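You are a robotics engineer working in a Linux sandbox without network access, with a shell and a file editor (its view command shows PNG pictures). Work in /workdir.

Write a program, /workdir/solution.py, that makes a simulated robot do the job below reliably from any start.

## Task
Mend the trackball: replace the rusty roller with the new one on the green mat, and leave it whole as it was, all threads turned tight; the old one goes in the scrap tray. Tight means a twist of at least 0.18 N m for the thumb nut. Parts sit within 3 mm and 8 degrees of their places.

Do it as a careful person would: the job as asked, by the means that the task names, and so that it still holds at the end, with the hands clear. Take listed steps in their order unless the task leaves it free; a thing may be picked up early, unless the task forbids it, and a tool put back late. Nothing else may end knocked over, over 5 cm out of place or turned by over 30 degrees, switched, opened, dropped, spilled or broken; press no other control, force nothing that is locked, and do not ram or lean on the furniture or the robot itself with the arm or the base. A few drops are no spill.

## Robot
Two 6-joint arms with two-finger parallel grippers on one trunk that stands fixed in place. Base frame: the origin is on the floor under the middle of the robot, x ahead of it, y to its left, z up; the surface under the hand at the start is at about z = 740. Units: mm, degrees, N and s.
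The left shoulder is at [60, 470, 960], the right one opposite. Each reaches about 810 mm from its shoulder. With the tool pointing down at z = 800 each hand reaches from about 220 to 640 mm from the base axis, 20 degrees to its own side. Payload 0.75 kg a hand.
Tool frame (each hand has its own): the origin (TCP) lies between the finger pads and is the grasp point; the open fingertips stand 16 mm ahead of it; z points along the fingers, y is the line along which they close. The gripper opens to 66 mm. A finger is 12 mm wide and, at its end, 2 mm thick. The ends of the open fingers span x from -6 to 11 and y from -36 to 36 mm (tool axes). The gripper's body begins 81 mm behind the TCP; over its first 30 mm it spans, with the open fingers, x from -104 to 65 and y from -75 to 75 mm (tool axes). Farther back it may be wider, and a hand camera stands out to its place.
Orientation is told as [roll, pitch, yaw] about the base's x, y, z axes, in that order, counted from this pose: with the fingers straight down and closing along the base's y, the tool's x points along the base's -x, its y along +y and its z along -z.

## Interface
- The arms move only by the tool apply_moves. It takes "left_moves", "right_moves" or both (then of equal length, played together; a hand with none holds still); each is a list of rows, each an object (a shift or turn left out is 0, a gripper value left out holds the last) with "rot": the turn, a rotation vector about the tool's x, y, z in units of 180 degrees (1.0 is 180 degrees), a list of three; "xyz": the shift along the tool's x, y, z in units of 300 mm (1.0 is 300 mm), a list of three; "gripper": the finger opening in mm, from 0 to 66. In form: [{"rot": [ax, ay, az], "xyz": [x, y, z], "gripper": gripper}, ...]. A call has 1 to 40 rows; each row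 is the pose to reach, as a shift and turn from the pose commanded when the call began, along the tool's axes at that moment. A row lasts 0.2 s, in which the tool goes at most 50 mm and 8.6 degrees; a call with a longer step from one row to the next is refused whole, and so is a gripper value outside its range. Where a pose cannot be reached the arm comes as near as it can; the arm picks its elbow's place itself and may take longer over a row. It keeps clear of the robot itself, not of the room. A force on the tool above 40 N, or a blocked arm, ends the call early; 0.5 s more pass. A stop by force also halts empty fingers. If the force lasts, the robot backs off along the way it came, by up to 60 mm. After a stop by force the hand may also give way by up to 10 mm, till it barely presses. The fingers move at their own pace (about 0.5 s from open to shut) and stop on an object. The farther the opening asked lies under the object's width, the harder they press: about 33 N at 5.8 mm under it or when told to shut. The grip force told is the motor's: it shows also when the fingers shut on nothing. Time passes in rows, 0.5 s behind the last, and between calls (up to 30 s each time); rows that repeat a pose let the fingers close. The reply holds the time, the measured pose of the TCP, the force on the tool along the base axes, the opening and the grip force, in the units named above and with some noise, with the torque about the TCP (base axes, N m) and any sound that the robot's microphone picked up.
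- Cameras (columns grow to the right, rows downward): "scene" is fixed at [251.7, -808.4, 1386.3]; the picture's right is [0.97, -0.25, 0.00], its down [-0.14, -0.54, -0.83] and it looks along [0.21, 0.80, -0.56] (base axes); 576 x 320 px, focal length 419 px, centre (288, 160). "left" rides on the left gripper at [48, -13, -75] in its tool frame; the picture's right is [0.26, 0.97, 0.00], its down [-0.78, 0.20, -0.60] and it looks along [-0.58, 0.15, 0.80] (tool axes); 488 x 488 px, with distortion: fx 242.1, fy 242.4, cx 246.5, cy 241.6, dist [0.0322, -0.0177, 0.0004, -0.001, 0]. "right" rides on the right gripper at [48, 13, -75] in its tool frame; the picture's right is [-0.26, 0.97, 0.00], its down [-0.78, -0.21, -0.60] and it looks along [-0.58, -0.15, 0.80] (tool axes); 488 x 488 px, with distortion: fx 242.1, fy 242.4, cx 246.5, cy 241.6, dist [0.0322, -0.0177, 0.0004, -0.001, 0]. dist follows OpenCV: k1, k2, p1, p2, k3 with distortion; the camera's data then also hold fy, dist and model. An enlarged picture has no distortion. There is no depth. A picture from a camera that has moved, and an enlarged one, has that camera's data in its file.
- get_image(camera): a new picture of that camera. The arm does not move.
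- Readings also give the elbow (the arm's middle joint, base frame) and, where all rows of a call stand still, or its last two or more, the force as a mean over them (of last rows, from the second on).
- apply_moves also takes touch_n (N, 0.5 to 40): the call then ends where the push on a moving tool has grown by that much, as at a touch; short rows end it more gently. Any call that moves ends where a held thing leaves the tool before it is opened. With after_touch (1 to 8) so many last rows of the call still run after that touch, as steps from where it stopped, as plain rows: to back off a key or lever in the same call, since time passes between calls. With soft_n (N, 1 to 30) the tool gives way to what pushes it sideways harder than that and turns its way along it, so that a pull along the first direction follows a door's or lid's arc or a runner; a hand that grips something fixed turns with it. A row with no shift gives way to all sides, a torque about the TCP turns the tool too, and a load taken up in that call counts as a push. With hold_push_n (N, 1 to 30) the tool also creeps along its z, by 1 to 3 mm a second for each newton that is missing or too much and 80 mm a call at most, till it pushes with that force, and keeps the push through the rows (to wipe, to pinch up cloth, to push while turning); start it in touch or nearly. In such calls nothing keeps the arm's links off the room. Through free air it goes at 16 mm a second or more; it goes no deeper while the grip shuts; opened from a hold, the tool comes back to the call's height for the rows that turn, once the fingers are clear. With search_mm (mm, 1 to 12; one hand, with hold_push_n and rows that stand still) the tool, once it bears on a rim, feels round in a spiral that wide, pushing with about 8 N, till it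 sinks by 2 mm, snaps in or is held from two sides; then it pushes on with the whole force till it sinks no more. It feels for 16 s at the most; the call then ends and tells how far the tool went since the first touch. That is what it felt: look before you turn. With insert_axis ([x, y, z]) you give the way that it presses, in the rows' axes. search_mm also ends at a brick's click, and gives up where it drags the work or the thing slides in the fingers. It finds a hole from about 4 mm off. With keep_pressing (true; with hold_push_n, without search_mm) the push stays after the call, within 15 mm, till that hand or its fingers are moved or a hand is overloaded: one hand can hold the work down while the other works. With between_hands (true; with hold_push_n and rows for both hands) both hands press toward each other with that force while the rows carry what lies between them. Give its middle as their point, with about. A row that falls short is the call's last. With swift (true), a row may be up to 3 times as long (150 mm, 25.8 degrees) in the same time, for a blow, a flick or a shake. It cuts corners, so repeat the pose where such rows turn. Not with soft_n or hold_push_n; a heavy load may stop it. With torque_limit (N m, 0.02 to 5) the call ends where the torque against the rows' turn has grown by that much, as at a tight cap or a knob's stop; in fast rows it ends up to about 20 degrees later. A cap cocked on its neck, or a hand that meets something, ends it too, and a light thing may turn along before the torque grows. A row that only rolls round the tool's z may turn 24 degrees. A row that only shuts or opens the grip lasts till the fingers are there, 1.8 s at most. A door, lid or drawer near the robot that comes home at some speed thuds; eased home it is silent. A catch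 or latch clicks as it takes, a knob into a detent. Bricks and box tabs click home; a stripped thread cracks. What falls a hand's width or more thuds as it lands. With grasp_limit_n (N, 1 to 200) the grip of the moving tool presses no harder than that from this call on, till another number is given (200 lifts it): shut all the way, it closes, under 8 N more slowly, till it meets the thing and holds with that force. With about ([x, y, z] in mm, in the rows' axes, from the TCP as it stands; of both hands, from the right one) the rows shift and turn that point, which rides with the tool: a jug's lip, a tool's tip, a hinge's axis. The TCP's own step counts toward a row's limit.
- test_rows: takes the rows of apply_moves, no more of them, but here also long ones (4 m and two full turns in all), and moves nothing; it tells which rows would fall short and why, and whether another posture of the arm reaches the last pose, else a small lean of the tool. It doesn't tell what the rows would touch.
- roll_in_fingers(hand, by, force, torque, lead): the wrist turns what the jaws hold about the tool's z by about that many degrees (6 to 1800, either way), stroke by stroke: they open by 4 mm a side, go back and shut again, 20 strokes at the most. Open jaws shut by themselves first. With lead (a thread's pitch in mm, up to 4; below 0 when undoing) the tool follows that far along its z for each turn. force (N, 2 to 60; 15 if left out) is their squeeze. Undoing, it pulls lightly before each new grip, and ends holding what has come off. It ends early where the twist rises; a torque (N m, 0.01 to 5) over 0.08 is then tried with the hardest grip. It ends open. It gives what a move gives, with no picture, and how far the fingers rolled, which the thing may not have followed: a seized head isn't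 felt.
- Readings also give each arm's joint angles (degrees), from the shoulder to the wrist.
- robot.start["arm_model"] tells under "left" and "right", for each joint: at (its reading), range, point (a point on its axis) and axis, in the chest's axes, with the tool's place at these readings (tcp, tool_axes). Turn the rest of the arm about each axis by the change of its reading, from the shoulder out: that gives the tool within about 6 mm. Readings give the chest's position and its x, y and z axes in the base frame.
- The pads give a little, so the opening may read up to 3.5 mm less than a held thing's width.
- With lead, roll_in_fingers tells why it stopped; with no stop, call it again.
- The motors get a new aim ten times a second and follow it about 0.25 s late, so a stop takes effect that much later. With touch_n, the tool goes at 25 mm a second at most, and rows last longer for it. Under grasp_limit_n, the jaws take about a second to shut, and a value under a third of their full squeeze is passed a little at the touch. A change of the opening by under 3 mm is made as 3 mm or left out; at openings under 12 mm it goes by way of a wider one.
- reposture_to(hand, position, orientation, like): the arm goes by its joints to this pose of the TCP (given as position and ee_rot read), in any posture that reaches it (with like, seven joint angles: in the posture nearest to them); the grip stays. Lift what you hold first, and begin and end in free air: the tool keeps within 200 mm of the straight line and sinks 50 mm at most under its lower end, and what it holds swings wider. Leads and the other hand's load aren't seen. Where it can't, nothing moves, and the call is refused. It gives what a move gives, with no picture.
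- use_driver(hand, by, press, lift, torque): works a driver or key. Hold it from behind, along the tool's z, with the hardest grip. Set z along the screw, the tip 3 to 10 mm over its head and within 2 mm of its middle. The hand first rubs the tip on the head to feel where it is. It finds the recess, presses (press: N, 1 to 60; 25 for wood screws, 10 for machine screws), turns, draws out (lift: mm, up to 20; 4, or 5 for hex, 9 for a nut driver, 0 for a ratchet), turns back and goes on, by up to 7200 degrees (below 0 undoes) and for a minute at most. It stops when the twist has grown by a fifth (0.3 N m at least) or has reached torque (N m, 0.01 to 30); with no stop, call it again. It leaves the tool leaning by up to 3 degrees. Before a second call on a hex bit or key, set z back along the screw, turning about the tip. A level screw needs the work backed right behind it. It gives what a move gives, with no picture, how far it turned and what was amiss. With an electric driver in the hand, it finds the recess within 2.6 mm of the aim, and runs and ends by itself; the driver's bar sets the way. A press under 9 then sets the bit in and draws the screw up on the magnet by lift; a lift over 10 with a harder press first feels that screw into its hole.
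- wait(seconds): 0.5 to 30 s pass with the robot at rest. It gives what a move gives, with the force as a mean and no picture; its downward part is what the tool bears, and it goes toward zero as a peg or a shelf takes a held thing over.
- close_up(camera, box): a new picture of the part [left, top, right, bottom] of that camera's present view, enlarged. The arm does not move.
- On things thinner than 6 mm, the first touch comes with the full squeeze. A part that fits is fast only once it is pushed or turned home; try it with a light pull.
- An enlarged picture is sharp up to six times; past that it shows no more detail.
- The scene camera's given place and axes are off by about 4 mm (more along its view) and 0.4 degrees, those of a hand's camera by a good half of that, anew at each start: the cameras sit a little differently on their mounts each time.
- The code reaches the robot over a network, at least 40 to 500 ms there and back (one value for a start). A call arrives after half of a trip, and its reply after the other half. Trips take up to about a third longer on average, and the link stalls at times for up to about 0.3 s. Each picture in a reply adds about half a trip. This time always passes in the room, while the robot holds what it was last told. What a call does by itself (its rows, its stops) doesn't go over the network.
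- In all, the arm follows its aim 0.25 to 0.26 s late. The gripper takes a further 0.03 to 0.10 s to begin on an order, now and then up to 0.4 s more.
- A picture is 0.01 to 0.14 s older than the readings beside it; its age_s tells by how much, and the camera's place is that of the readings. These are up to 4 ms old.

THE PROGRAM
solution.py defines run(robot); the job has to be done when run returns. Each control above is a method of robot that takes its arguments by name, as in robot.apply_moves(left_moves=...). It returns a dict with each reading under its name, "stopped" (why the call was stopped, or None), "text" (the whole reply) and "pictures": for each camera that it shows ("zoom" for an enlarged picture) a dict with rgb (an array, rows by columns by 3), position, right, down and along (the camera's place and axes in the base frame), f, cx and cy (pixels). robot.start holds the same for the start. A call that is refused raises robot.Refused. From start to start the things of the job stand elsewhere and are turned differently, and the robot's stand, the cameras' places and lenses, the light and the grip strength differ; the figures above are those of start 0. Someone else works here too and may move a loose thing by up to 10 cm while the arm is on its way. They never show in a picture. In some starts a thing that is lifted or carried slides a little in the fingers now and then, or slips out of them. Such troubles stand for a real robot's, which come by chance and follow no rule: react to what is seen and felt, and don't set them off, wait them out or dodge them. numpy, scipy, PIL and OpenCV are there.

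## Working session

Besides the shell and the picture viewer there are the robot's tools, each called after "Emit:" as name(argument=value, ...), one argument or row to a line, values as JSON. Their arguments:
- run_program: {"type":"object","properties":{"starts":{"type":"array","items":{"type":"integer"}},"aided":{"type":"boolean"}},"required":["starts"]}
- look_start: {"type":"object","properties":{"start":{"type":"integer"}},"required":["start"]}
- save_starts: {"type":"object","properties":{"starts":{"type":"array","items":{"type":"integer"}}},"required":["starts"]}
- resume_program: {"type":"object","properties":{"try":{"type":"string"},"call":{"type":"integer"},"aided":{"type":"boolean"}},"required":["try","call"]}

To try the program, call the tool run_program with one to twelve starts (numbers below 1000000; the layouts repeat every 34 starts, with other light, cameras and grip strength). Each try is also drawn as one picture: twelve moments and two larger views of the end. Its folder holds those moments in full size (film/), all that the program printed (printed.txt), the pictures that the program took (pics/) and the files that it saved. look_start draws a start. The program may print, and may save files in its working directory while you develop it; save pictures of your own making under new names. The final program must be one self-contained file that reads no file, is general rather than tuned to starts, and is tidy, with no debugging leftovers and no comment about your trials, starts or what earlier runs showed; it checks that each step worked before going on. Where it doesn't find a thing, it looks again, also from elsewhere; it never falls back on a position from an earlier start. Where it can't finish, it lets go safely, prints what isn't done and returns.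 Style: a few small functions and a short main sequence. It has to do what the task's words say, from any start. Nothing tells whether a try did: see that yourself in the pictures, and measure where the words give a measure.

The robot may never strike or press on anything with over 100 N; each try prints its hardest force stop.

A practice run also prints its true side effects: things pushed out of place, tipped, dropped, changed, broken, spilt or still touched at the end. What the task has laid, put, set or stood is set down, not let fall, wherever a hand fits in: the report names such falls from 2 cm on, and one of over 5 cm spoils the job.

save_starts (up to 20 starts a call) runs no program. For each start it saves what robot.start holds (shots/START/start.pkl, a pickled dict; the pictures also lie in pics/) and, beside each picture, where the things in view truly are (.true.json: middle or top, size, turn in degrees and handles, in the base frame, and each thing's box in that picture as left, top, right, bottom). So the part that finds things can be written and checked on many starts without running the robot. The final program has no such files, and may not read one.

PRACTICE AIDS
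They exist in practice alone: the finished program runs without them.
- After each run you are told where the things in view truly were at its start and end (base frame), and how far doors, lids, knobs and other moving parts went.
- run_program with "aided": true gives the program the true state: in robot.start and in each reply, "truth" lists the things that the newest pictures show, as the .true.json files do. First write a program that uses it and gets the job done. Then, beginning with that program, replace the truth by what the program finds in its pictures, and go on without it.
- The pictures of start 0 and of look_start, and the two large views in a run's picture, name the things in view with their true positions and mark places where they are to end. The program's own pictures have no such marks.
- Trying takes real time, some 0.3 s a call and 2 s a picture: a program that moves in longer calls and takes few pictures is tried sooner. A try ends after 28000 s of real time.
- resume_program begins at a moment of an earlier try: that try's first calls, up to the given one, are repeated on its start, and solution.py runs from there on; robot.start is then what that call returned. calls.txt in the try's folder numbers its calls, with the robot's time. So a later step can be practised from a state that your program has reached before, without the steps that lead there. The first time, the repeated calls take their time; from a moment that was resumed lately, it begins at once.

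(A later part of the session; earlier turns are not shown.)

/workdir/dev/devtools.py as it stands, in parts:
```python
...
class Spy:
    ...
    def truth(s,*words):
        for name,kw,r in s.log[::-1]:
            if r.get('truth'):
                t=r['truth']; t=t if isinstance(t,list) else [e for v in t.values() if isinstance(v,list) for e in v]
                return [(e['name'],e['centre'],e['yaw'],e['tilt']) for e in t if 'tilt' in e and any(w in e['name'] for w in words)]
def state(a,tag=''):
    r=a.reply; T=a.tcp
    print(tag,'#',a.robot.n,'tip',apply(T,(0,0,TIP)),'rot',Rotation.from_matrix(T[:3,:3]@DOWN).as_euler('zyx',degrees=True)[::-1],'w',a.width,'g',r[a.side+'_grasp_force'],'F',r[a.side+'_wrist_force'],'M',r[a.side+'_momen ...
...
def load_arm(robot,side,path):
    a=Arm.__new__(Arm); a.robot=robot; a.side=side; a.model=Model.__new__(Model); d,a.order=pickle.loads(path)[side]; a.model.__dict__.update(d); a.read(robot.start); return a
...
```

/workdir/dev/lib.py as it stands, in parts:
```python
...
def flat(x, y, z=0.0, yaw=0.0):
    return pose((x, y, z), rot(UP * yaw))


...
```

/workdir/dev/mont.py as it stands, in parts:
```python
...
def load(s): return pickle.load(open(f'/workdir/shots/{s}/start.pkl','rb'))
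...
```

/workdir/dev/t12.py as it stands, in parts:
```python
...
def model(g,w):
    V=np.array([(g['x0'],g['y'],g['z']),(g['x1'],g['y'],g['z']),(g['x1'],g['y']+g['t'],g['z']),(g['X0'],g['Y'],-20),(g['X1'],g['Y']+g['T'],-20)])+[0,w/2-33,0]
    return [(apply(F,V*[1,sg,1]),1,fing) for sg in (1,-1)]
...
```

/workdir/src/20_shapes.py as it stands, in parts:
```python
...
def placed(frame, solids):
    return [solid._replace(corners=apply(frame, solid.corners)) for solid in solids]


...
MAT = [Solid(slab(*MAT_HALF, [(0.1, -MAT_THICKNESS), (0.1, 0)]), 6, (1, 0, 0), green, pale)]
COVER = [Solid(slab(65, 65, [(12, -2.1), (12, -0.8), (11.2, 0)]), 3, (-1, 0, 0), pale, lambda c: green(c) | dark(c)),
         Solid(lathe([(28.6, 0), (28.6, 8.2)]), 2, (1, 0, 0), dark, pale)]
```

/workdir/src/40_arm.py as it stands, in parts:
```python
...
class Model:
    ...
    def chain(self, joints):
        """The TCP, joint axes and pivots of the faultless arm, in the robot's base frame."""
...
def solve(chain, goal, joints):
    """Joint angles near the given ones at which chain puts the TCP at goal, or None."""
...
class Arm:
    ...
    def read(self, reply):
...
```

```bash
cd /workdir; ls . src dev runs; cat src/10_geom.py src/20_shapes.py
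```

```text
.:
dev
pics
runs
shots
solution.py
src
start0
view

dev:
ba.py
base0.py
build.sh
devtools.py
e1.py
exp_base.py
kin.py
lib.py
mont.py
show.py
t1.py
t10.py
t11.py
t12.py
t13.py
t2.py
t3.py
t4.py
t5.py
t6.py
t7.py
t8.py
t9.py
vis0.py

runs:
003_start1
004_start4
005_start6
006_start11
006_start13
006_start6
007_start9

src:
10_geom.py
20_shapes.py
30_picture.py
40_arm.py
50_find.py
"""Mend the trackball: open it, swap the rusty roller for the new one and close it again.

Lengths are in mm and angles in degrees. Poses are 4 x 4 matrices in the mat frame, whose origin
is the middle of the mat's top, with x away from the robot and z up. Each arm calibrates itself
from the outlines of the mat and of its own fingers in the pictures of its hand camera.
"""
from collections import namedtuple

import cv2
import numpy as np
from numpy.linalg import inv, norm
from scipy.ndimage import gaussian_filter1d
from scipy.spatial.transform import Rotation


class Trouble(Exception):
    """A step did not work."""


# ---------------------------------------------------------------- poses

DOWN = np.diag([-1.0, 1.0, -1.0])
UP = np.array([0.0, 0.0, 1.0])


def rot(vector):
    return cv2.Rodrigues(np.radians(np.asarray(vector, float)))[0]


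def rotvec(matrix):
    return Rotation.from_matrix(matrix).as_rotvec(degrees=True)


def pose(place=(0, 0, 0), axes=np.eye(3)):
    matrix = np.eye(4)
    matrix[:3, :3], matrix[:3, 3] = axes, place
    return matrix


def flat(x, y, z=0.0, yaw=0.0):
    return pose((x, y, z), rot(UP * yaw))


def apply(frame, points):
    return np.asarray(points, float) @ frame[:3, :3].T + frame[:3, 3]


def nudge(frame, step):
    """Shift a pose by step[:3] and turn it about its own origin by step[3:]."""
    return pose(frame[:3, 3] + step[:3], rot(step[3:]) @ frame[:3, :3])


def gap(goal, frame):
    """The step that nudges frame onto goal."""
    return np.r_[goal[:3, 3] - frame[:3, 3], rotvec(goal[:3, :3] @ frame[:3, :3].T)]


def lifted(frame, height):
    return pose(UP * height) @ frame


def heading(vector):
    return np.degrees(np.arctan2(vector[1], vector[0]))


def wrap(angle, period=360):
    return (angle + period / 2) % period - period / 2


def twists(axes, pivots, point):
    """Steps of a pose at point for one degree about each axis, as columns."""
    return np.vstack([np.radians(np.cross(axes, point - pivots)).T, np.transpose(axes)])


def free_twists(frame, point):
    """Steps of a pose at point for a shift along and a turn about each axis of frame."""
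    shifts = np.vstack([frame[:3, :3], np.zeros((3, 3))])
    return np.hstack([shifts, twists(frame[:3, :3].T, frame[:3, 3], point)])


# ---------------------------------------------------------------- colours and shapes

def green(c):
    return (c[..., 1] > 1.2 * c[..., 0] + 4) & (c[..., 1] > 45) & (c[..., 1] > 0.9 * c[..., 2])


def pale(c):
    return (c.min(-1) > 0.62 * c.max(-1)) & (c[..., 0] > 85) & ~green(c)


def dark(c):
    return c.max(-1) < 110


def black(c):
    return c.max(-1) < 70


def gold(c):
    return (c[..., 2] < 0.6 * c[..., 0]) & (c[..., 1] > 0.55 * c[..., 0]) & (c[..., 0] > 70)


# A convex solid whose outline shows as a rise of the weighted colours from inside to outside.
Solid = namedtuple("Solid", "corners spacing weights inside outside")


def lathe(profile, x=0.0, y=0.0, count=72):
    """Corners of an upright round solid with the given (radius, height) profile."""
    angle = (np.arange(count) + 0.5) * 2 * np.pi / count
    return np.vstack([np.c_[x + r * np.cos(angle), y + r * np.sin(angle), np.full(count, z)] for r, z in profile])


def slab(half_x, half_y, profile):
    """Corners of a box whose upright edges are rounded with the given profile."""
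    corners = lathe(profile)
    corners[:, :2] += np.sign(corners[:, :2]) * ([half_x, half_y] - corners[:, 0].max())
    return corners


def placed(frame, solids):
    return [solid._replace(corners=apply(frame, solid.corners)) for solid in solids]


TABLE_HEIGHT = 740.0
MAT_HALF, MAT_THICKNESS = np.array([135.0, 290.0]), 6.5
TIP = 16.3
FINGER_END = np.array([(-1.88, 32.94, TIP), (8.18, 32.94, TIP), (8.18, 35.04, TIP),
                       (-13.6, 36.06, -17.4), (15.12, 48.73, -17.4)])
FINGERS = [Solid(FINGER_END * (-1, side, -1), 1, (1, 1, 1), black, lambda c: c.max(-1) > 80) for side in (1, -1)]
MAT = [Solid(slab(*MAT_HALF, [(0.1, -MAT_THICKNESS), (0.1, 0)]), 6, (1, 0, 0), green, pale)]
COVER = [Solid(slab(65, 65, [(12, -2.1), (12, -0.8), (11.2, 0)]), 3, (-1, 0, 0), pale, lambda c: green(c) | dark(c)),
         Solid(lathe([(28.6, 0), (28.6, 8.2)]), 2, (1, 0, 0), dark, pale)]
```

```bash
cd /workdir; cat src/30_picture.py src/40_arm.py
```

```text
# ---------------------------------------------------------------- pictures

Fit = namedtuple("Fit", "pose information pull hits")


def outline(solid, eye):
    """Points along a convex solid's outline as seen from an eye above it, and their tangents."""
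    shadow = (solid.corners[:, :2] - eye[:2]) / np.maximum(eye[2] - solid.corners[:, 2:], 1)
    ring = solid.corners[cv2.convexHull(shadow.astype(np.float32), returnPoints=False)[:, 0]]
    sides = np.roll(ring, -1, 0) - ring
    starts = np.r_[0, np.cumsum(norm(sides, axis=1))]
    along = np.arange(0, starts[-1], solid.spacing)
    side = np.searchsorted(starts, along, "right") - 1
    tangents = sides[side] / norm(sides[side], axis=1, keepdims=True)
    return ring[side] + tangents * (along - starts[side])[:, None], tangents


class Picture:
    """A camera's picture. told is the camera's pose as read, camera the best estimate of it."""

    def __init__(self, data):
        self.rgb = data["rgb"].astype(np.float32)
        self.focal = np.array([data["f"], data.get("fy", data["f"])])
        self.centre = np.array([data["cx"], data["cy"]]) - 0.5
        self.dist = np.array(data.get("dist", np.zeros(5)), float)
        axes = Rotation.from_matrix(np.array([data["right"], data["down"], data["along"]]).T)
        self.told = self.camera = pose(data["position"], axes.as_matrix())

    def pixels(self, points, camera=None):
        local = apply(inv(self.camera if camera is None else camera), points)
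        x, y = (np.clip(local[..., i] / np.maximum(local[..., 2], 1), -1.25, 1.25) for i in (0, 1))
        k1, k2, p1, p2, k3 = self.dist
        r = x * x + y * y
        swell = 1 + r * (k1 + r * (k2 + r * k3))
        bent = [x * swell + 2 * p1 * x * y + p2 * (r + 2 * x * x), y * swell + p1 * (r + 2 * y * y) + 2 * p2 * x * y]
        return np.stack(bent, -1) * self.focal + self.centre

    def shows(self, pixels, margin=4):
        return ((pixels > margin) & (pixels < np.array(self.rgb.shape[1::-1]) - 1 - margin)).all(-1)

    def colours(self, pixels):
        pixels = pixels.astype(np.float32)
        return cv2.remap(self.rgb, pixels[..., 0], pixels[..., 1], cv2.INTER_LINEAR)

    def edges(self, solid, camera, reach):
        """Outline points with a fitting edge within reach pixels, those edges and their normals."""
        points, tangents = outline(solid, camera[:3, 3])
        pixels = self.pixels(points, camera)
        along = self.pixels(points + 0.1 * tangents, camera) - pixels
        along /= norm(along, axis=1, keepdims=True) + 1e-12
        normals = np.c_[-along[:, 1], along[:, 0]]
        offsets = np.arange(-reach - 3, reach + 3.1, 0.5)
        line = pixels[:, None] + normals[:, None] * offsets[:, None]
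        colours = sum(self.colours(line + along[:, None] * k) for k in (-1, 0, 1)) / 3
        rise = gaussian_filter1d((colours / 255) ** 2.2 @ np.array(solid.weights, float), 1.5, axis=1, order=1)
        before, here, after = rise[:, 5:-7], rise[:, 6:-6], rise[:, 7:-5]
        fitting = solid.inside(colours[:, :-12]) & solid.outside(colours[:, 12:]) & self.shows(line[:, 6:-6])
        fitting &= (here >= before) & (here > after) & (here > 0.002)
        best = np.arange(len(points)), np.argmax(here * fitting, 1)
        fine = 0.25 * (before - after)[best] / np.minimum((before - 2 * here + after)[best], -1e-9)
        found = pixels + normals * (offsets[best[1] + 6] + fine)[:, None]
        keep = fitting[best]
        return points[keep], found[keep], normals[keep]

    def fit(self, solids, camera_at, spread, reaches):
        """Find the step, of prior covariance spread, for which camera_at(step) sees the solids' edges."""
        step, prior = np.zeros(6), inv(spread)
        for reach in reaches:
            parts = [self.edges(solid, camera_at(step), reach) for solid in solids]
            points, found, normals = (np.concatenate(part) for part in zip(*parts))
            scale = reach / 6
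            for _ in range(3):
                miss, *moved = (((self.pixels(points, camera_at(step + d)) - found) * normals).sum(1)
                                for d in np.vstack([np.zeros(6), 1e-3 * np.eye(6)]))
                slopes = (np.array(moved) - miss) / 1e-3
                weighted = slopes / (scale ** 2 + miss ** 2) / 3
                information, pull = weighted @ slopes.T, -weighted @ miss
                change = np.linalg.solve(information + prior, pull - prior @ step)
                step = step + change
        close = np.split(np.abs(miss) < 1, np.cumsum([len(part[0]) for part in parts])[:-1])
        return Fit(step, information, pull - information @ change, np.array([c.sum() for c in close]))

    def fit_camera(self, solids, guess, spread, reaches):
        fit = self.fit(solids, lambda step: nudge(guess, step), spread, reaches)
        return fit._replace(pose=nudge(guess, fit.pose))

    def fit_thing(self, solids, guess, slack, reaches=(8, 4, 2)):
        """The pose of a thing, which may differ from guess by about slack in each of its six ways."""
        level = pose(axes=guess[:3, :3])
        fit = self.fit(placed(level, solids), lambda step: level @ inv(nudge(guess, step)) @ self.camera,
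                       np.diag(np.square(slack)) + 1e-6 * np.eye(6), reaches)
        return fit._replace(pose=nudge(guess, fit.pose))


# ---------------------------------------------------------------- arms

JOINTS = [0, 1, 3, 4, 5, 6]
SHOULDER, ELBOW, WRIST, ROLL = 1, 2, 4, 5
WRIST_REACH = 590
CAMERA_PLACE = {"left": (47.55, -12.56), "right": (47.55, 12.56)}


class Model:
    """An arm's geometry, and its errors as learnt from pictures.

    The errors are, six each: joint offsets, joint sag, joint gains, camera mount and robot base.
    """

    SPREAD = np.r_[[3] * 6, [0.7] * 6, [0.2] * 6, [3] * 3, [0.3] * 3, 20, 20, 5, 0.2, 0.2, 3]
    SCATTER = np.diag(np.square([0.2] * 3 + [0.04] * 3))

    def __init__(self, start, side, base):
        data, chest = start["arm_model"][side], np.array(start["chest position"])
        self.home, self.limits = np.array(data["at"])[JOINTS], np.array(data["range"])[JOINTS]
        self.pivots, axes = np.array(data["point"])[JOINTS] + chest, np.array(data["axis"])[JOINTS]
        self.axes = axes / norm(axes, axis=1, keepdims=True)
        self.tool = pose(data["tcp"] + chest, rot(rotvec(np.transpose(data["tool_axes"]))))
        told = Picture(start["pictures"][side]).told
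        self.mount = inv(self.tool) @ told
        self.mount[:2, 3] = CAMERA_PLACE[side]
        self.told_shift = self.tool @ self.mount @ inv(told)
        self.base, self.errors, self.trim = base, np.zeros(30), np.zeros(6)
        self.covariance = np.diag(self.SPREAD ** 2)
        self.sightings = []

    def chain(self, joints):
        """The TCP, joint axes and pivots of the faultless arm, in the robot's base frame."""
        frame, axes, pivots = np.eye(4), [], []
        for axis, pivot, angle in zip(self.axes, self.pivots, joints - self.home):
            axes.append(frame[:3, :3] @ axis)
            pivots.append(apply(frame, pivot))
            turn = rot(axis * angle)
            frame = frame @ pose(pivot - turn @ pivot, turn)
        return frame @ self.tool, np.array(axes), np.array(pivots)

    def features(self, joints):
        """How much each joint truly turns for a unit of its offset, its sag and its gain."""
        tcp, axes, pivots = self.chain(joints)
        levers = np.cross(axes, tcp[:3, 3] - pivots)[:, 2] / 500
        return np.hstack([np.eye(6), np.diag(levers), np.diag(np.sin(np.radians(joints - self.home)))])

    def true_base(self):
        return nudge(np.eye(4), self.errors[24:]) @ self.base

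    def true_mount(self):
        return nudge(self.mount, self.errors[18:24])

    def true_chain(self, joints):
        """The TCP, joint axes and pivots where they truly are, in the mat frame."""
        tcp, axes, pivots = self.chain(joints + self.features(joints) @ self.errors[:18])
        base = self.true_base()
        return nudge(base @ tcp, self.trim), axes @ base[:3, :3].T, apply(base, pivots)

    def camera(self, joints):
        """The camera's pose and its slopes by the errors; without joints, on a hand that points down."""
        slopes = np.zeros((6, 30))
        tcp, axes, pivots = (pose(axes=DOWN), None, None) if joints is None else self.true_chain(joints)
        camera = tcp @ self.true_mount()
        slopes[:, 18:24] = np.kron(np.eye(2), tcp[:3, :3])
        if joints is not None:
            slopes[:, :18] = twists(axes, pivots, camera[:3, 3]) @ self.features(joints)
            slopes[:, 24:] = free_twists(pose(self.errors[24:27]), camera[:3, 3])
        return camera, slopes

    def sight(self, picture, solids, joints):
        """Fit the camera to solids of known place, within what the model allows."""
        guess, slopes = self.camera(joints)
        spread = slopes @ self.covariance @ slopes.T + 4 * self.SCATTER
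        doubt = np.sqrt(np.diag(spread)) @ [1, 1, 1, 3, 3, 3]
        return picture.fit_camera(solids, guess, spread, [r for r in (50, 35, 24, 16, 10) if r < doubt] + [6, 3, 2])

    def learn(self, joints, fit):
        """Refit the errors to all sightings; what is left of the newest one becomes the trim."""
        soften = inv(np.eye(6) + fit.information @ self.SCATTER)
        self.sightings.append((joints, fit.pose, soften @ fit.information, soften @ fit.pull))
        self.trim = np.zeros(6)
        for _ in range(6):
            system, wanted = np.diag(self.SPREAD ** -2), -self.errors / self.SPREAD ** 2
            for seen_at, seen, information, pull in self.sightings:
                camera, slopes = self.camera(seen_at)
                left_over = information @ gap(seen, camera) + pull
                system += slopes.T @ information @ slopes
                wanted += slopes.T @ left_over
            self.covariance = inv(system)
            change = self.covariance @ wanted
            self.errors = self.errors + change
            if norm(change) < 0.3:
                break
        if joints is not None:
            trim = self.SCATTER @ (left_over - information @ slopes @ change)
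            self.trim = free_twists(pose(camera[:3, 3]), self.true_chain(joints)[0][:3, 3]) @ trim


def solve(chain, goal, joints):
    """Joint angles near the given ones at which chain puts the TCP at goal, or None."""
    for _ in range(40):
        tcp, axes, pivots = chain(joints)
        change = np.linalg.lstsq(twists(axes, pivots, tcp[:3, 3]), gap(goal, tcp), rcond=None)[0]
        largest = np.abs(change).max()
        joints = joints + change * min(1, 15 / (largest + 1e-9))
        if largest < 0.01:
            return joints
    return None


class Arm:
    """One arm, moved in the mat frame by where its hand truly is."""

    def __init__(self, robot, side, base):
        self.robot, self.side = robot, side
        self.model = Model(robot.start, side, base)
        self.read(robot.start)
        self.order = self.joints + self.slack(self.joints, 0)

    def read(self, reply):
        self.reply, self.width = reply, reply[self.side + "_width"]
        axes = Rotation.from_euler("xyz", reply[self.side + "_ee_rot"], degrees=True).as_matrix() @ DOWN
        rough = np.array(reply[self.side + "_joint angles"])[JOINTS]
        tcp, *frame = self.model.chain(rough)
        weights = np.array([0.5] * 3 + [1] * 3)
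        system = np.vstack([twists(*frame, tcp[:3, 3]) * weights[:, None], np.eye(6)])
        miss = gap(pose(reply[self.side + "_position"], axes), tcp) * weights
        self.joints = rough + np.linalg.lstsq(system, np.r_[miss, np.zeros(6)], rcond=None)[0]

    @property
    def tcp(self):
        return self.model.true_chain(self.joints)[0]

    def look(self, landmarks):
        """Take a picture and improve the model from the landmarks in it."""
        picture = Picture(self.robot.get_image(camera=self.side)["pictures"][self.side])
        model = self.model
        self.joints = solve(model.chain, model.told_shift @ picture.told @ inv(model.mount), self.joints)
        picture.located = model.sight(picture, landmarks, self.joints)
        if picture.located.hits.sum() > 15:
            model.learn(self.joints, picture.located)
        picture.camera = model.camera(self.joints)[0]
        return picture

    def hand(self, tips, yaw, lean=0.0):
        """The TCP pose with the fingertips at tips, pointing down or leaning just enough to reach."""
        pivots = self.model.true_chain(self.joints)[2]
        length, out = norm(self.tcp[:3, 3] - pivots[WRIST]) + TIP, np.asarray(tips) - pivots[SHOULDER]
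        axis = np.cross(out, UP) / norm(out[:2])
        while lean < 60 and norm(out + rot(axis * lean) @ UP * length) > WRIST_REACH:
            lean += 0.5
        return pose(tips, rot(axis * lean) @ rot(UP * yaw) @ DOWN) @ pose((0, 0, -TIP))

    def slack(self, joints, sense):
        """How far the order must lead the joints to lower (1), hold (0) or raise (-1) the shoulder."""
        pivots = self.model.chain(joints)[2]
        lever = norm((pivots[WRIST] - pivots[SHOULDER])[:2]) / 510
        return np.eye(6)[SHOULDER] * lever * (1.15 * sense - 1.55)

    def send(self, orders, grips=(), **options):
        """Play joint orders as rows, with finger openings for the first of them."""
        origin = inv(self.model.chain(self.order)[0])
        rows = []
        for order in orders:
            step = origin @ self.model.chain(order)[0]
            rows.append({"xyz": (step[:3, 3] / 300).tolist(), "rot": (rotvec(step[:3, :3]) / 180).tolist()})
        for row, grip in zip(rows, grips):
            row["gripper"] = float(grip)
        self.read(self.robot.apply_moves(**{self.side + "_moves": rows}, **options))
        self.order = orders[-1]

    def reset_order(self):
        """Give the motors an absolute order that holds the arm where it is."""
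        order = self.joints + self.slack(self.joints, 0)
        tcp = self.model.chain(order)[0]
        angles = Rotation.from_matrix(tcp[:3, :3] @ DOWN).as_euler("xyz", degrees=True)
        self.read(self.robot.reposture_to(hand=self.side, position=tcp[:3, 3].tolist(), orientation=angles.tolist(),
                                          like=np.insert(order, 2, 0).tolist()))
        self.order = order

    def move(self, goal, pace=25, grip=None, **options):
        """Go straight to goal, pace mm a row."""
        start = self.tcp
        step = gap(goal, start)
        count = int(max(norm(step[:3]) / pace, norm(step[3:]) / 7)) + 1
        joints, orders, sense = self.joints, [], 0
        for share in np.arange(1, count + 1) / count:
            ahead = solve(self.model.true_chain, nudge(start, step * share), joints)
            if ahead is None:
                raise Trouble("a place is out of reach")
            sense = np.clip(sense + (ahead - joints)[SHOULDER] / 0.1, -1, 1)
            orders.append(ahead + self.slack(ahead, sense))
            joints = ahead
        orders += [orders[-1], joints + self.slack(joints, 0.3 * sense)]
        for first in range(0, len(orders), 40):
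            self.send(orders[first:first + 40], [] if grip is None else [grip], **options)

    def settle(self, goal, sideways=0.6, upright=1.2, tries=14):
        """Coax the sticking joints until the fingertips are at goal; tell whether they got there."""
        tips = pose((0, 0, TIP))
        weights, costs = np.array([3, 3, 0.8, 1.2, 1.2, 2]), np.diag([3, 2, 1, 1, 1, 0.5])
        lead = 0
        for _ in range(tries):
            tcp, *frame = self.model.true_chain(self.joints)
            miss = gap(goal @ tips, tcp @ tips)
            if norm(miss[:2]) < sideways and abs(miss[2]) < upright and np.abs(miss[3:]).max() < 1.2:
                return True
            system = np.vstack([twists(*frame, (tcp @ tips)[:3, 3]) * weights[:, None], costs])
            change = np.linalg.lstsq(system, np.r_[miss * weights, np.zeros(6)], rcond=None)[0]
            order = self.order + 0.8 * change
            if abs(change[SHOULDER]) < upright / 14:
                lead = 0
            else:
                lead = change[SHOULDER] + (0.7 * lead if lead * change[SHOULDER] > 0 else 0)
            order[SHOULDER] = self.joints[SHOULDER] + lead
            self.send([order + self.slack(order, np.sign(lead))] * 2 + [order + self.slack(order, 0)])
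        return False
```

```bash
cd /workdir; cat src/50_find.py dev/devtools.py dev/e1.py dev/build.sh dev/show.py dev/mont.py
```

```text
# ---------------------------------------------------------------- finding things

def grid(low, high, cell, height=0.0):
    """Points of a level raster, rows along x and columns along y."""
    x, y = np.meshgrid(np.arange(low[0], high[0], cell), np.arange(low[1], high[1], cell), indexing="ij")
    return np.stack([x, y, np.full(x.shape, height)], -1)


def find_mat(pictures):
    """The mat's rough pose in the base frame: the rectangle that holds the most green."""
    cell = 5
    points = grid((100, -600), (800, 700), cell, TABLE_HEIGHT + MAT_THICKNESS)
    votes = np.zeros(points.shape[:2], np.float32)
    for name, data in pictures.items():
        picture = Picture(data)
        colours = picture.colours(picture.pixels(points))
        votes += (green(colours) - 0.7 * pale(colours)) * (1 if name == "scene" else 0.3)
    window, best = grid((-330, -330), (331, 331), cell), (0, None)
    for yaw in range(-30, 31, 2):
        inside = (np.abs(window @ rot(UP * yaw))[..., :2] < MAT_HALF).all(-1).astype(np.float32)
        score = cv2.filter2D(votes, -1, inside / inside.sum(), borderType=cv2.BORDER_CONSTANT)
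        if score.max() > best[0]:
            best = score.max(), flat(*points.reshape(-1, 3)[score.argmax()], yaw)
    return best[1] if best[0] > 0.15 else None


import pickle, os, sys, time as _time, traceback
np.set_printoptions(precision=1, suppress=True, linewidth=200)
class Spy:
    def __init__(s, robot):
        s.r=robot; s.start=robot.start; s.Refused=robot.Refused; s.log=[]; s.n=0
    def __getattr__(s, name):
        def call(**kw):
            r=getattr(s.r,name)(**kw); s.n+=1; s.log.append((name,kw,r)); return r
        return call
    def dump(s): pickle.dump((s.start,s.log),open('log.pkl','wb'))
    def truth(s,*words):
        for name,kw,r in s.log[::-1]:
            if r.get('truth'):
                t=r['truth']; t=t if isinstance(t,list) else [e for v in t.values() if isinstance(v,list) for e in v]
                return [(e['name'],e['centre'],e['yaw'],e['tilt']) for e in t if 'tilt' in e and any(w in e['name'] for w in words)]
def state(a,tag=''):
    r=a.reply; T=a.tcp
    print(tag,'#',a.robot.n,'tip',apply(T,(0,0,TIP)),'rot',Rotation.from_matrix(T[:3,:3]@DOWN).as_euler('zyx',degrees=True)[::-1],'w',a.width,'g',r[a.side+'_grasp_force'],'F',r[a.side+'_wrist_force'],'M',r[a.side+'_moment'],r['stopped'] or '',[l for l in r['text'].split('\n') if not l.startswith(('left','right','chest','time','stopped'))] or '')
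def save_models(name,**arms):
    pickle.dump({k:(a.model.__dict__,a.order) for k,a in arms.items()},open(name,'wb'))
def load_arm(robot,side,path):
    a=Arm.__new__(Arm); a.robot=robot; a.side=side; a.model=Model.__new__(Model); d,a.order=pickle.loads(path)[side]; a.model.__dict__.update(d); a.read(robot.start); return a
def run(robot):
    spy=Spy(robot)
    try: experiment(spy)
    except Exception: traceback.print_exc(file=sys.stdout)
    spy.dump()
def experiment(robot):
    base=inv(find_mat(robot.start['pictures']))
    L=Arm(robot,'left',base); R=Arm(robot,'right',base)
    marks=MAT+placed(flat(30,0,50.5),COVER)
    for a in (L,R):
        a.model.learn(None,a.model.sight(Picture(robot.start['pictures'][a.side]),FINGERS,None)); a.look(MAT); state(a); a.reset_order(); state(a,'reset')
    R.move(R.hand((-60,-380,230),0))
    for p,y in [((-40,100,170),-10),((0,80,130),-90),((-20,0,110),20),((-10,40,100),-50)]:
        G=L.hand(p,y); L.move(G); a=L.tcp; e=gap(G,a); pic=L.look(marks); print('miss',e,'jump',gap(L.tcp,a),pic.located.hits,L.model.trim)
    print(L.model.errors.reshape(5,6))
    rng=np.random.default_rng(1)
    for i in range(10):
        G=L.hand(np.array([0,40,110])+rng.uniform(-25,25,3),rng.uniform(-90,0)); n=robot.n; L.move(G); e=gap(G,L.tcp); ok=L.settle(G); e2=gap(G,L.tcp); n=robot.n-n
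        L.read(robot.wait(seconds=.5)); print(e,ok,n,e2,gap(G,L.tcp)[:3])
    print(robot.test_rows(left_moves=[dict(xyz=[-2,0,0])])['text'])
    G=L.hand((-18,48,78),-45); L.move(G,grip=40); L.settle(G); pic=L.look(marks); print(pic.located.hits,L.model.trim)
    G=L.hand((-18,48,54),-45); L.move(G,pace=6); print(L.settle(G)); state(L); pic=L.look(marks); print(pic.located.hits,L.model.trim)
    save_models('m1.pkl',left=L,right=R); print('saved at',robot.n)
    print(robot.truth('nut','case'))
    for i in range(4):
        L.read(robot.roll_in_fingers(hand='left',by=-360,force=30,torque=.5,lead=-1)); state(L)
        robot.get_image(camera='left'); print(robot.truth('nut','case'))
        if L.width<28: break
#!/bin/bash
# build.sh [extra files...] -> solution.py ; also dev/lib.py
cd /workdir; cat src/[0-9]*.py > dev/lib.py; cat dev/lib.py "$@" > solution.py; python3 -c "import ast;ast.parse(open('solution.py').read())"
import sys,cv2,glob,numpy as np,os
sys.path.insert(0,'/workdir/dev')
from mont import grid
# usage: show.py out cols scale files...
out,cols,sc=sys.argv[1],int(sys.argv[2]),float(sys.argv[3])
ims=[]
for f in sys.argv[4:]:
    i=cv2.imread(f); i=cv2.resize(i,None,fx=sc,fy=sc,interpolation=cv2.INTER_CUBIC if sc>1 else cv2.INTER_AREA)
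    cv2.putText(i,os.path.basename(f)[:-4],(3,14),0,0.5,(255,0,255),1); ims.append(i)
cv2.imwrite('/workdir/view/'+out,grid(ims,cols))
import pickle,cv2,numpy as np,sys
def load(s): return pickle.load(open(f'/workdir/shots/{s}/start.pkl','rb'))
def grid(ims,n):
    h=max(i.shape[0] for i in ims); w=max(i.shape[1] for i in ims)
    rows=(len(ims)+n-1)//n
    out=np.zeros((rows*h,n*w,3),np.uint8)
    for k,i in enumerate(ims):
        out[k//n*h:k//n*h+i.shape[0],k%n*w:k%n*w+i.shape[1]]=i
    return out
def save(name,rgb): cv2.imwrite('/workdir/view/'+name,np.ascontiguousarray(rgb[...,::-1]))
if __name__=='__main__':
    save('m0.png',grid([load(s)['pictures']['scene']['rgb'] for s in range(12)],3))
    save('s0.png',cv2.resize(load(0)['pictures']['scene']['rgb'],None,fx=3,fy=3,interpolation=cv2.INTER_CUBIC))
    for s in range(34):
        d=load(s); p=d['pictures']['scene']
        print(s,p['position'],p['along'],p['f'],d['left_position'],d['right_position'],d['chest position'],d['pictures']['left']['f'],d['arm_model']['left']['point'][0])
```

View /workdir/start0/pics/000_scene.png

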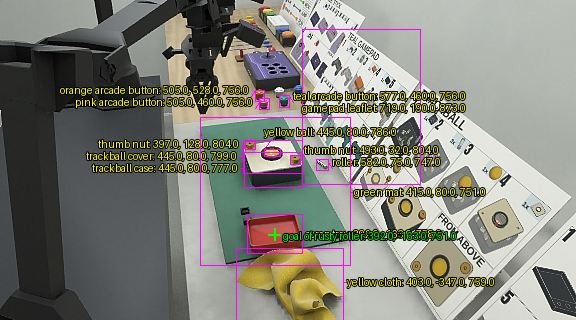

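```bash
cd /workdir; cat runs/007_start9/printed.txt; tail -12 runs/007_start9/calls.txt; ls runs/007_start9 runs/007_start9/pics; cat shots/0/pics/*scene.true.json | head -c 6000
```

```text
 # 1 tip [-33.3 115.3 305.5] rot [ 0.5  0.  -1.6] w 66.0 g 0.0 F [0.3, 0.4, -0.3] M [0.01, 0.0, 0.04]  
reset # 2 tip [-33.3 115.1 305.5] rot [ 0.4  0.1 -1.6] w 66.0 g 0.0 F [6.9, -5.1, 4.2] M [0.01, -0.12, 0.01]  
 # 3 tip [ -67.6 -179.7  226.9] rot [ 0.8  0.9 -1.4] w 66.0 g 0.0 F [0.1, 1.1, -0.3] M [0.01, 0.03, 0.04]  
reset # 4 tip [ -67.6 -179.9  227. ] rot [ 0.8  1.  -1.4] w 66.0 g 0.3 F [4.6, 5.5, 1.6] M [0.09, -0.02, -0.02]  
miss [-0.3  0.2 -1.   0.2  0.2 -0.1] jump [-0.6  0.5  0.4 -0.  -0.  -0.1] [75 91 27] [-0.  -0.1  0.  -0.   0.   0. ]
miss [ 3.3 -1.5  1.2 -0.3 -0.5 -0.3] jump [ 0.7  1.1 -0.8 -0.  -0.   0. ] [124 138  99] [ 0.1 -0.  -0.1 -0.  -0.   0. ]
miss [ 1.2 -2.3  0.5 -0.3 -0.1  0.1] jump [ 0.8 -0.6 -0.  -0.2 -0.1  0.1] [58 95 86] [ 0.  -0.1 -0.  -0.   0.   0. ]
miss [ 0.8  0.4  2.1 -0.3 -0.2 -0.1] jump [ 0.2  0.5 -0.3  0.1 -0.   0. ] [46 72 99] [ 0.  0. -0.  0.  0.  0.]
[[  0.4  -0.6   0.2  -0.4  -0.4  -1.3]
 [  0.   -0.3  -0.2   0.   -0.    0. ]
 [  0.    0.   -0.    0.    0.   -0. ]
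 [ -0.   -1.1  -4.   -0.2   0.4  -0.2]
 [  5.5 -10.1   0.2  -0.1   0.1   0.3]]
[ 1.4  0.3  1.6 -0.2 -0.2  0.2] True 4 [-0.1 -0.1  1.1 -0.   0.1 -0.2] [ 0.3 -0.3  0.9]
[ 1.4 -2.8  2.9 -0.5 -0.4 -0.2] True 4 [ 0.2  0.1  0.8  0.  -0.1  0. ] [-0.   0.1  0.7]
[ 1.7 -2.7 -1.  -0.3 -0.2  0.1] True 3 [ 0.1 -0.4 -0.8  0.2  0.3  0.1] [ 0.  -0.1 -1.1]
[ 1.   0.7  1.9 -0.1  0.1  0.1] True 6 [-0.1 -0.2  0.7 -0.1 -0.  -0.1] [-0.5 -0.2  0. ]
[ 2.2 -3.   1.8 -0.5 -0.4 -0.1] True 3 [ 0.2 -0.4  0.8  0.2  0.1 -0.2] [ 0.1 -0.2  0.5]
[ 3.  -1.3  1.1 -0.2 -0.3  0.1] True 12 [-0.1 -0.2 -0.3  0.   0.2  0. ] [-0.2 -0.1 -0.6]
[ 0.3  0.3  1.6  0.  -0.1  0.2] True 5 [ 0.5 -0.2  0.7 -0.  -0.  -0.1] [ 0.3 -0.1  0.4]
[ 1.2 -1.4  1.7 -0.3 -0.4 -0.1] True 5 [ 0.1 -0.2  0.1 -0.  -0.   0.3] [-0.1  0.  -0. ]
[ 3.  -1.5  0.  -0.2 -0.2  0.5] False 15 [ 0.1  0.3 -0.5  0.1  0.2 -0. ] [ 0.1  0.3 -0.5]
[-0.1 -0.1  1.3 -0.1 -0.2  0. ] True 2 [ 0.1  0.   1.2 -0.2 -0.   0. ] [ 0.3 -0.1  1.4]
left hand would fall short: row 1 (row 1: the arm is stretched; short by 419.0 mm and 0.0 degrees; no clear posture reaches the last pose from here)
[26 39 98] [ 0.1 -0.  -0.1  0.  -0.   0. ]
True
 # 91 tip [-18.6  48.1  54.4] rot [ -0.1   0.  -45.1] w 40.0 g 0.1 F [-2.9, 1.8, -1.3] M [0.07, -0.03, -0.1]  
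[13 26 97] [ 0.1  0.1 -0.2  0.  -0.   0. ]
saved at 92
[('thumb nut', [397.0, 178.0, 804.0], -90.0, 0), ('thumb nut', [493.0, 82.0, 804.0], -90.0, 0), ('trackball case', [445.0, 130.0, 777.0], -90.0, 0)]
 # 93 tip [-17.1  46.5  54.8] rot [ -0.3   0.  133.2] w 23.8 g 33.4 F [-3.4, 3.6, 0.2] M [-0.11, -0.38, -0.03] the arm has no room for the strokes ['fingers rolled: -153.0', 'strokes: 5']
[('thumb nut', [397.0, 178.0, 804.0], 64.0, 0), ('thumb nut', [493.0, 82.0, 804.0], -90.0, 0), ('trackball case', [445.0, 130.0, 777.0], -90.0, 0)]
83 123.1 s test_rows
84 125.4 s apply_moves
85 126.8 s apply_moves
86 127.0 s get_image
87 129.3 s apply_moves
88 130.6 s apply_moves
89 132.0 s apply_moves
90 133.3 s apply_moves
91 134.6 s apply_moves
92 134.8 s get_image
93 170.9 s roll_in_fingers
94 171.1 s get_image
runs/007_start9:
calls.txt
film
film.png
log.pkl
m1.pkl
pics
printed.txt
solution.py

runs/007_start9/pics:
000_left.json
000_left.png
000_right.json
000_right.png
000_scene.json
000_scene.png
001_left.json
001_left.png
003_right.json
003_right.png
008_left.json
008_left.png
011_left.json
011_left.png
013_left.json
013_left.png
016_left.json
016_left.png
107_left.json
107_left.png
114_left.json
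114_left.png
117_left.json
117_left.png
{"time_s": 0.0, "things": [{"name": "roller", "centre": [582.0, 75.0, 747.0], "size": [38.0, 13.0, 13.0], "yaw": 110.0, "tilt": 61, "foot_top_z": [738.0, 755.0], "box": [316, 159, 328, 170]}, {"name": "yellow ball", "centre": [445.0, 80.0, 786.0], "size": [51.0, 51.0, 51.0], "yaw": -90.0, "tilt": 0, "foot_top_z": [760.0, 811.0], "box": [264, 149, 280, 156]}, {"name": "trackball cover", "centre": [445.0, 80.0, 799.0], "size": [130.0, 130.0, 13.0], "yaw": -90.0, "tilt": 0, "foot_top_z": [793.0, 806.0], "box": [243, 140, 302, 173]}, {"name": "thumb nut", "centre": [397.0, 128.0, 804.0], "size": [26.0, 26.0, 14.0], "yaw": -90.0, "tilt": 0, "foot_top_z": [797.0, 811.0], "box": [245, 141, 255, 149]}, {"name": "thumb nut", "centre": [493.0, 32.0, 804.0], "size": [26.0, 26.0, 14.0], "yaw": -90.0, "tilt": 0, "foot_top_z": [797.0, 811.0], "box": [290, 155, 300, 164]}, {"name": "scrap tray", "top": [392.0, -163.0, 751.0], "size": [104.0, 79.0], "yaw": 175.0}, {"name": "trackball case", "centre": [445.0, 80.0, 777.0], "size": [130.0, 130.0, 61.0], "yaw": -90.0, "tilt": 0, "foot_top_z": [747.0, 808.0], "box": [244, 152, 302, 187]}, {"name": "scrap tray", "centre": [392.0, -163.0, 758.0], "size": [110.0, 85.0, 22.0], "yaw": 175.0, "tilt": 0, "foot_top_z": [747.0, 769.0], "box": [247, 214, 302, 253]}, {"name": "green mat", "centre": [415.0, 80.0, 751.0], "size": [580.0, 270.0, 22.0], "yaw": -90.0, "tilt": 0, "foot_top_z": [740.0, 762.0], "box": [200, 117, 350, 265]}, {"name": "pink arcade button", "centre": [505.0, 460.0, 756.0], "size": [34.0, 34.0, 33.0], "yaw": 90.0, "tilt": 0, "foot_top_z": [740.0, 773.0], "box": [259, 98, 269, 109]}, {"name": "yellow cloth", "centre": [403.0, -347.0, 759.0], "corners": [[294.0, -259.0, 742.0], [434.0, -467.0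, 756.0], [481.0, -343.0, 742.0], [383.0, -229.0, 775.0]], "top_z": 798.0, "own_corners": [[445.0, -449.0, 741.0], [428.0, -341.0, 741.0], [294.0, -259.0, 742.0], [481.0, -343.0, 742.0]], "lies_open": 0.25, "box": [236, 248, 343, 320]}, {"name": "gamepad leaflet", "centre": [719.0, 190.0, 873.0], "size": [420.0, 193.0, 265.0], "yaw": -90.0, "tilt": 0, "foot_top_z": [740.0, 1005.0], "box": [302, 29, 420, 184]}, {"name": "teal arcade button", "centre": [577.0, 460.0, 756.0], "size": [34.0, 34.0, 33.0], "yaw": 90.0, "tilt": 0, "foot_top_z": [740.0, 773.0], "box": [279, 95, 289, 107]}, {"name": "orange arcade button", "centre": [505.0, 528.0, 756.0], "size": [34.0, 34.0, 33.0], "yaw": 90.0, "tilt": 0, "foot_top_z": [740.0, 773.0], "box": [255, 90, 264, 101]}]}
```

```bash
cd /workdir; python3 - <<'E'
import pickle
d=pickle.load(open('runs/007_start9/m1.pkl','rb'))
print(d['left'][0]['limits'],d['left'][1])
s,log=pickle.load(open('runs/007_start9/log.pkl','rb'))
print(log[90][2]['text'])
E
cat >> dev/devtools.py <<'E'
E
cat > dev/embed.sh <<'E'
#!/bin/bash
# embed.sh file.pkl -> dev/blob.py
cd /workdir; python3 -c "
import base64,zlib,sys
open('dev/blob.py','w').write('import base64,zlib\nBLOB=zlib.decompress(base64.b64decode(%r))\n'%base64.b64encode(zlib.compress(open('$1','rb').read())))"
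E
chmod +x dev/embed.sh; dev/embed.sh runs/007_start9/m1.pkl
cat > dev/e2.py <<'E'
def roll(a,steps,**opt):
    rows=[]; at=0
    for to,grip in steps:
        n=int(np.ceil(abs(to-at)/23))
        rows+=[{"rot":[0,0,float(v)/180]} for v in np.linspace(at,to,n+1)[1:]]
        if n: rows.append(dict(rows[-1]))
        if grip is not None: rows.append({"rot":[0,0,to/180],"gripper":grip})
        at=to
    a.read(a.robot.apply_moves(**{a.side+"_moves":rows},**opt))
    a.order=solve(a.model.chain,a.model.chain(a.order)[0]@flat(0,0,0,at),a.order)
def experiment(robot):
    print(os.getcwd(), os.path.exists('/workdir/runs'))
    L=load_arm(robot,'left',BLOB)
    marks=MAT+placed(flat(30,0,50.5),COVER)
    roll(L,[(60,None)]); state(L)
    # tightness probe
    roll(L,[(0,0)]); state(L)
    for i in range(6):
        roll(L,[(-5,None)]); state(L); robot.get_image(camera='left'); print(robot.truth('nut')[0])
    roll(L,[(0,36),(30,None)]); state(L)
    for i in range(14):
        roll(L,[(0,22),(-180,None)]); state(L); t=L.reply['time']
        roll(L,[(0,34),(180,None)]); robot.get_image(camera='left'); print(t,robot.truth('nut','case'))
E
dev/build.sh dev/devtools.py dev/blob.py dev/e2.py
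```

```text
[[-175.  175.]
 [-104.   70.]
 [   2.  178.]
 [-175.  175.]
 [-105.  126.]
 [-175.  175.]] [40.55086265 28.6043334  95.24758858  0.26874428 54.65710216 -2.70299663]
time: 134.6
left_position: [397.0, 179.9, 816.5]
left_ee_rot: [-0.3, 0.3, -43.4]
left_wrist_force: [-2.9, 1.8, -1.3]
left_mean force: [-1.86, 1.09, -1.62]
left_moment: [0.07, -0.03, -0.1]
left_width: 40.0
left_grasp_force: 0.1
left_joint angles: [40.6, 30.0, 0.0, 95.5, 0.4, 54.9, -3.1]
left_elbow: [213.2, 339.1, 1189.9]
right_position: [358.5, -252.9, 992.6]
right_ee_rot: [-1.6, -0.2, 1.6]
right_wrist_force: [-0.4, -0.3, 0.5]
right_mean force: [0.21, 0.15, -0.03]
right_moment: [-0.03, 0.01, 0.03]
right_width: 66.0
right_grasp_force: 0.0
right_joint angles: [36.8, 3.6, 0.0, 98.6, -1.5, 78.6, 35.5]
right_elbow: [123.3, -422.9, 1255.9]
left joints allow a turn about the tool's z of: [170.0, -170.0]
chest position: [0.0, 0.1, 959.9]
chest axes: [[1.0, 0.0, 0.0], [0.0, 1.0, 0.0], [0.0, 0.0, 1.0]]
```

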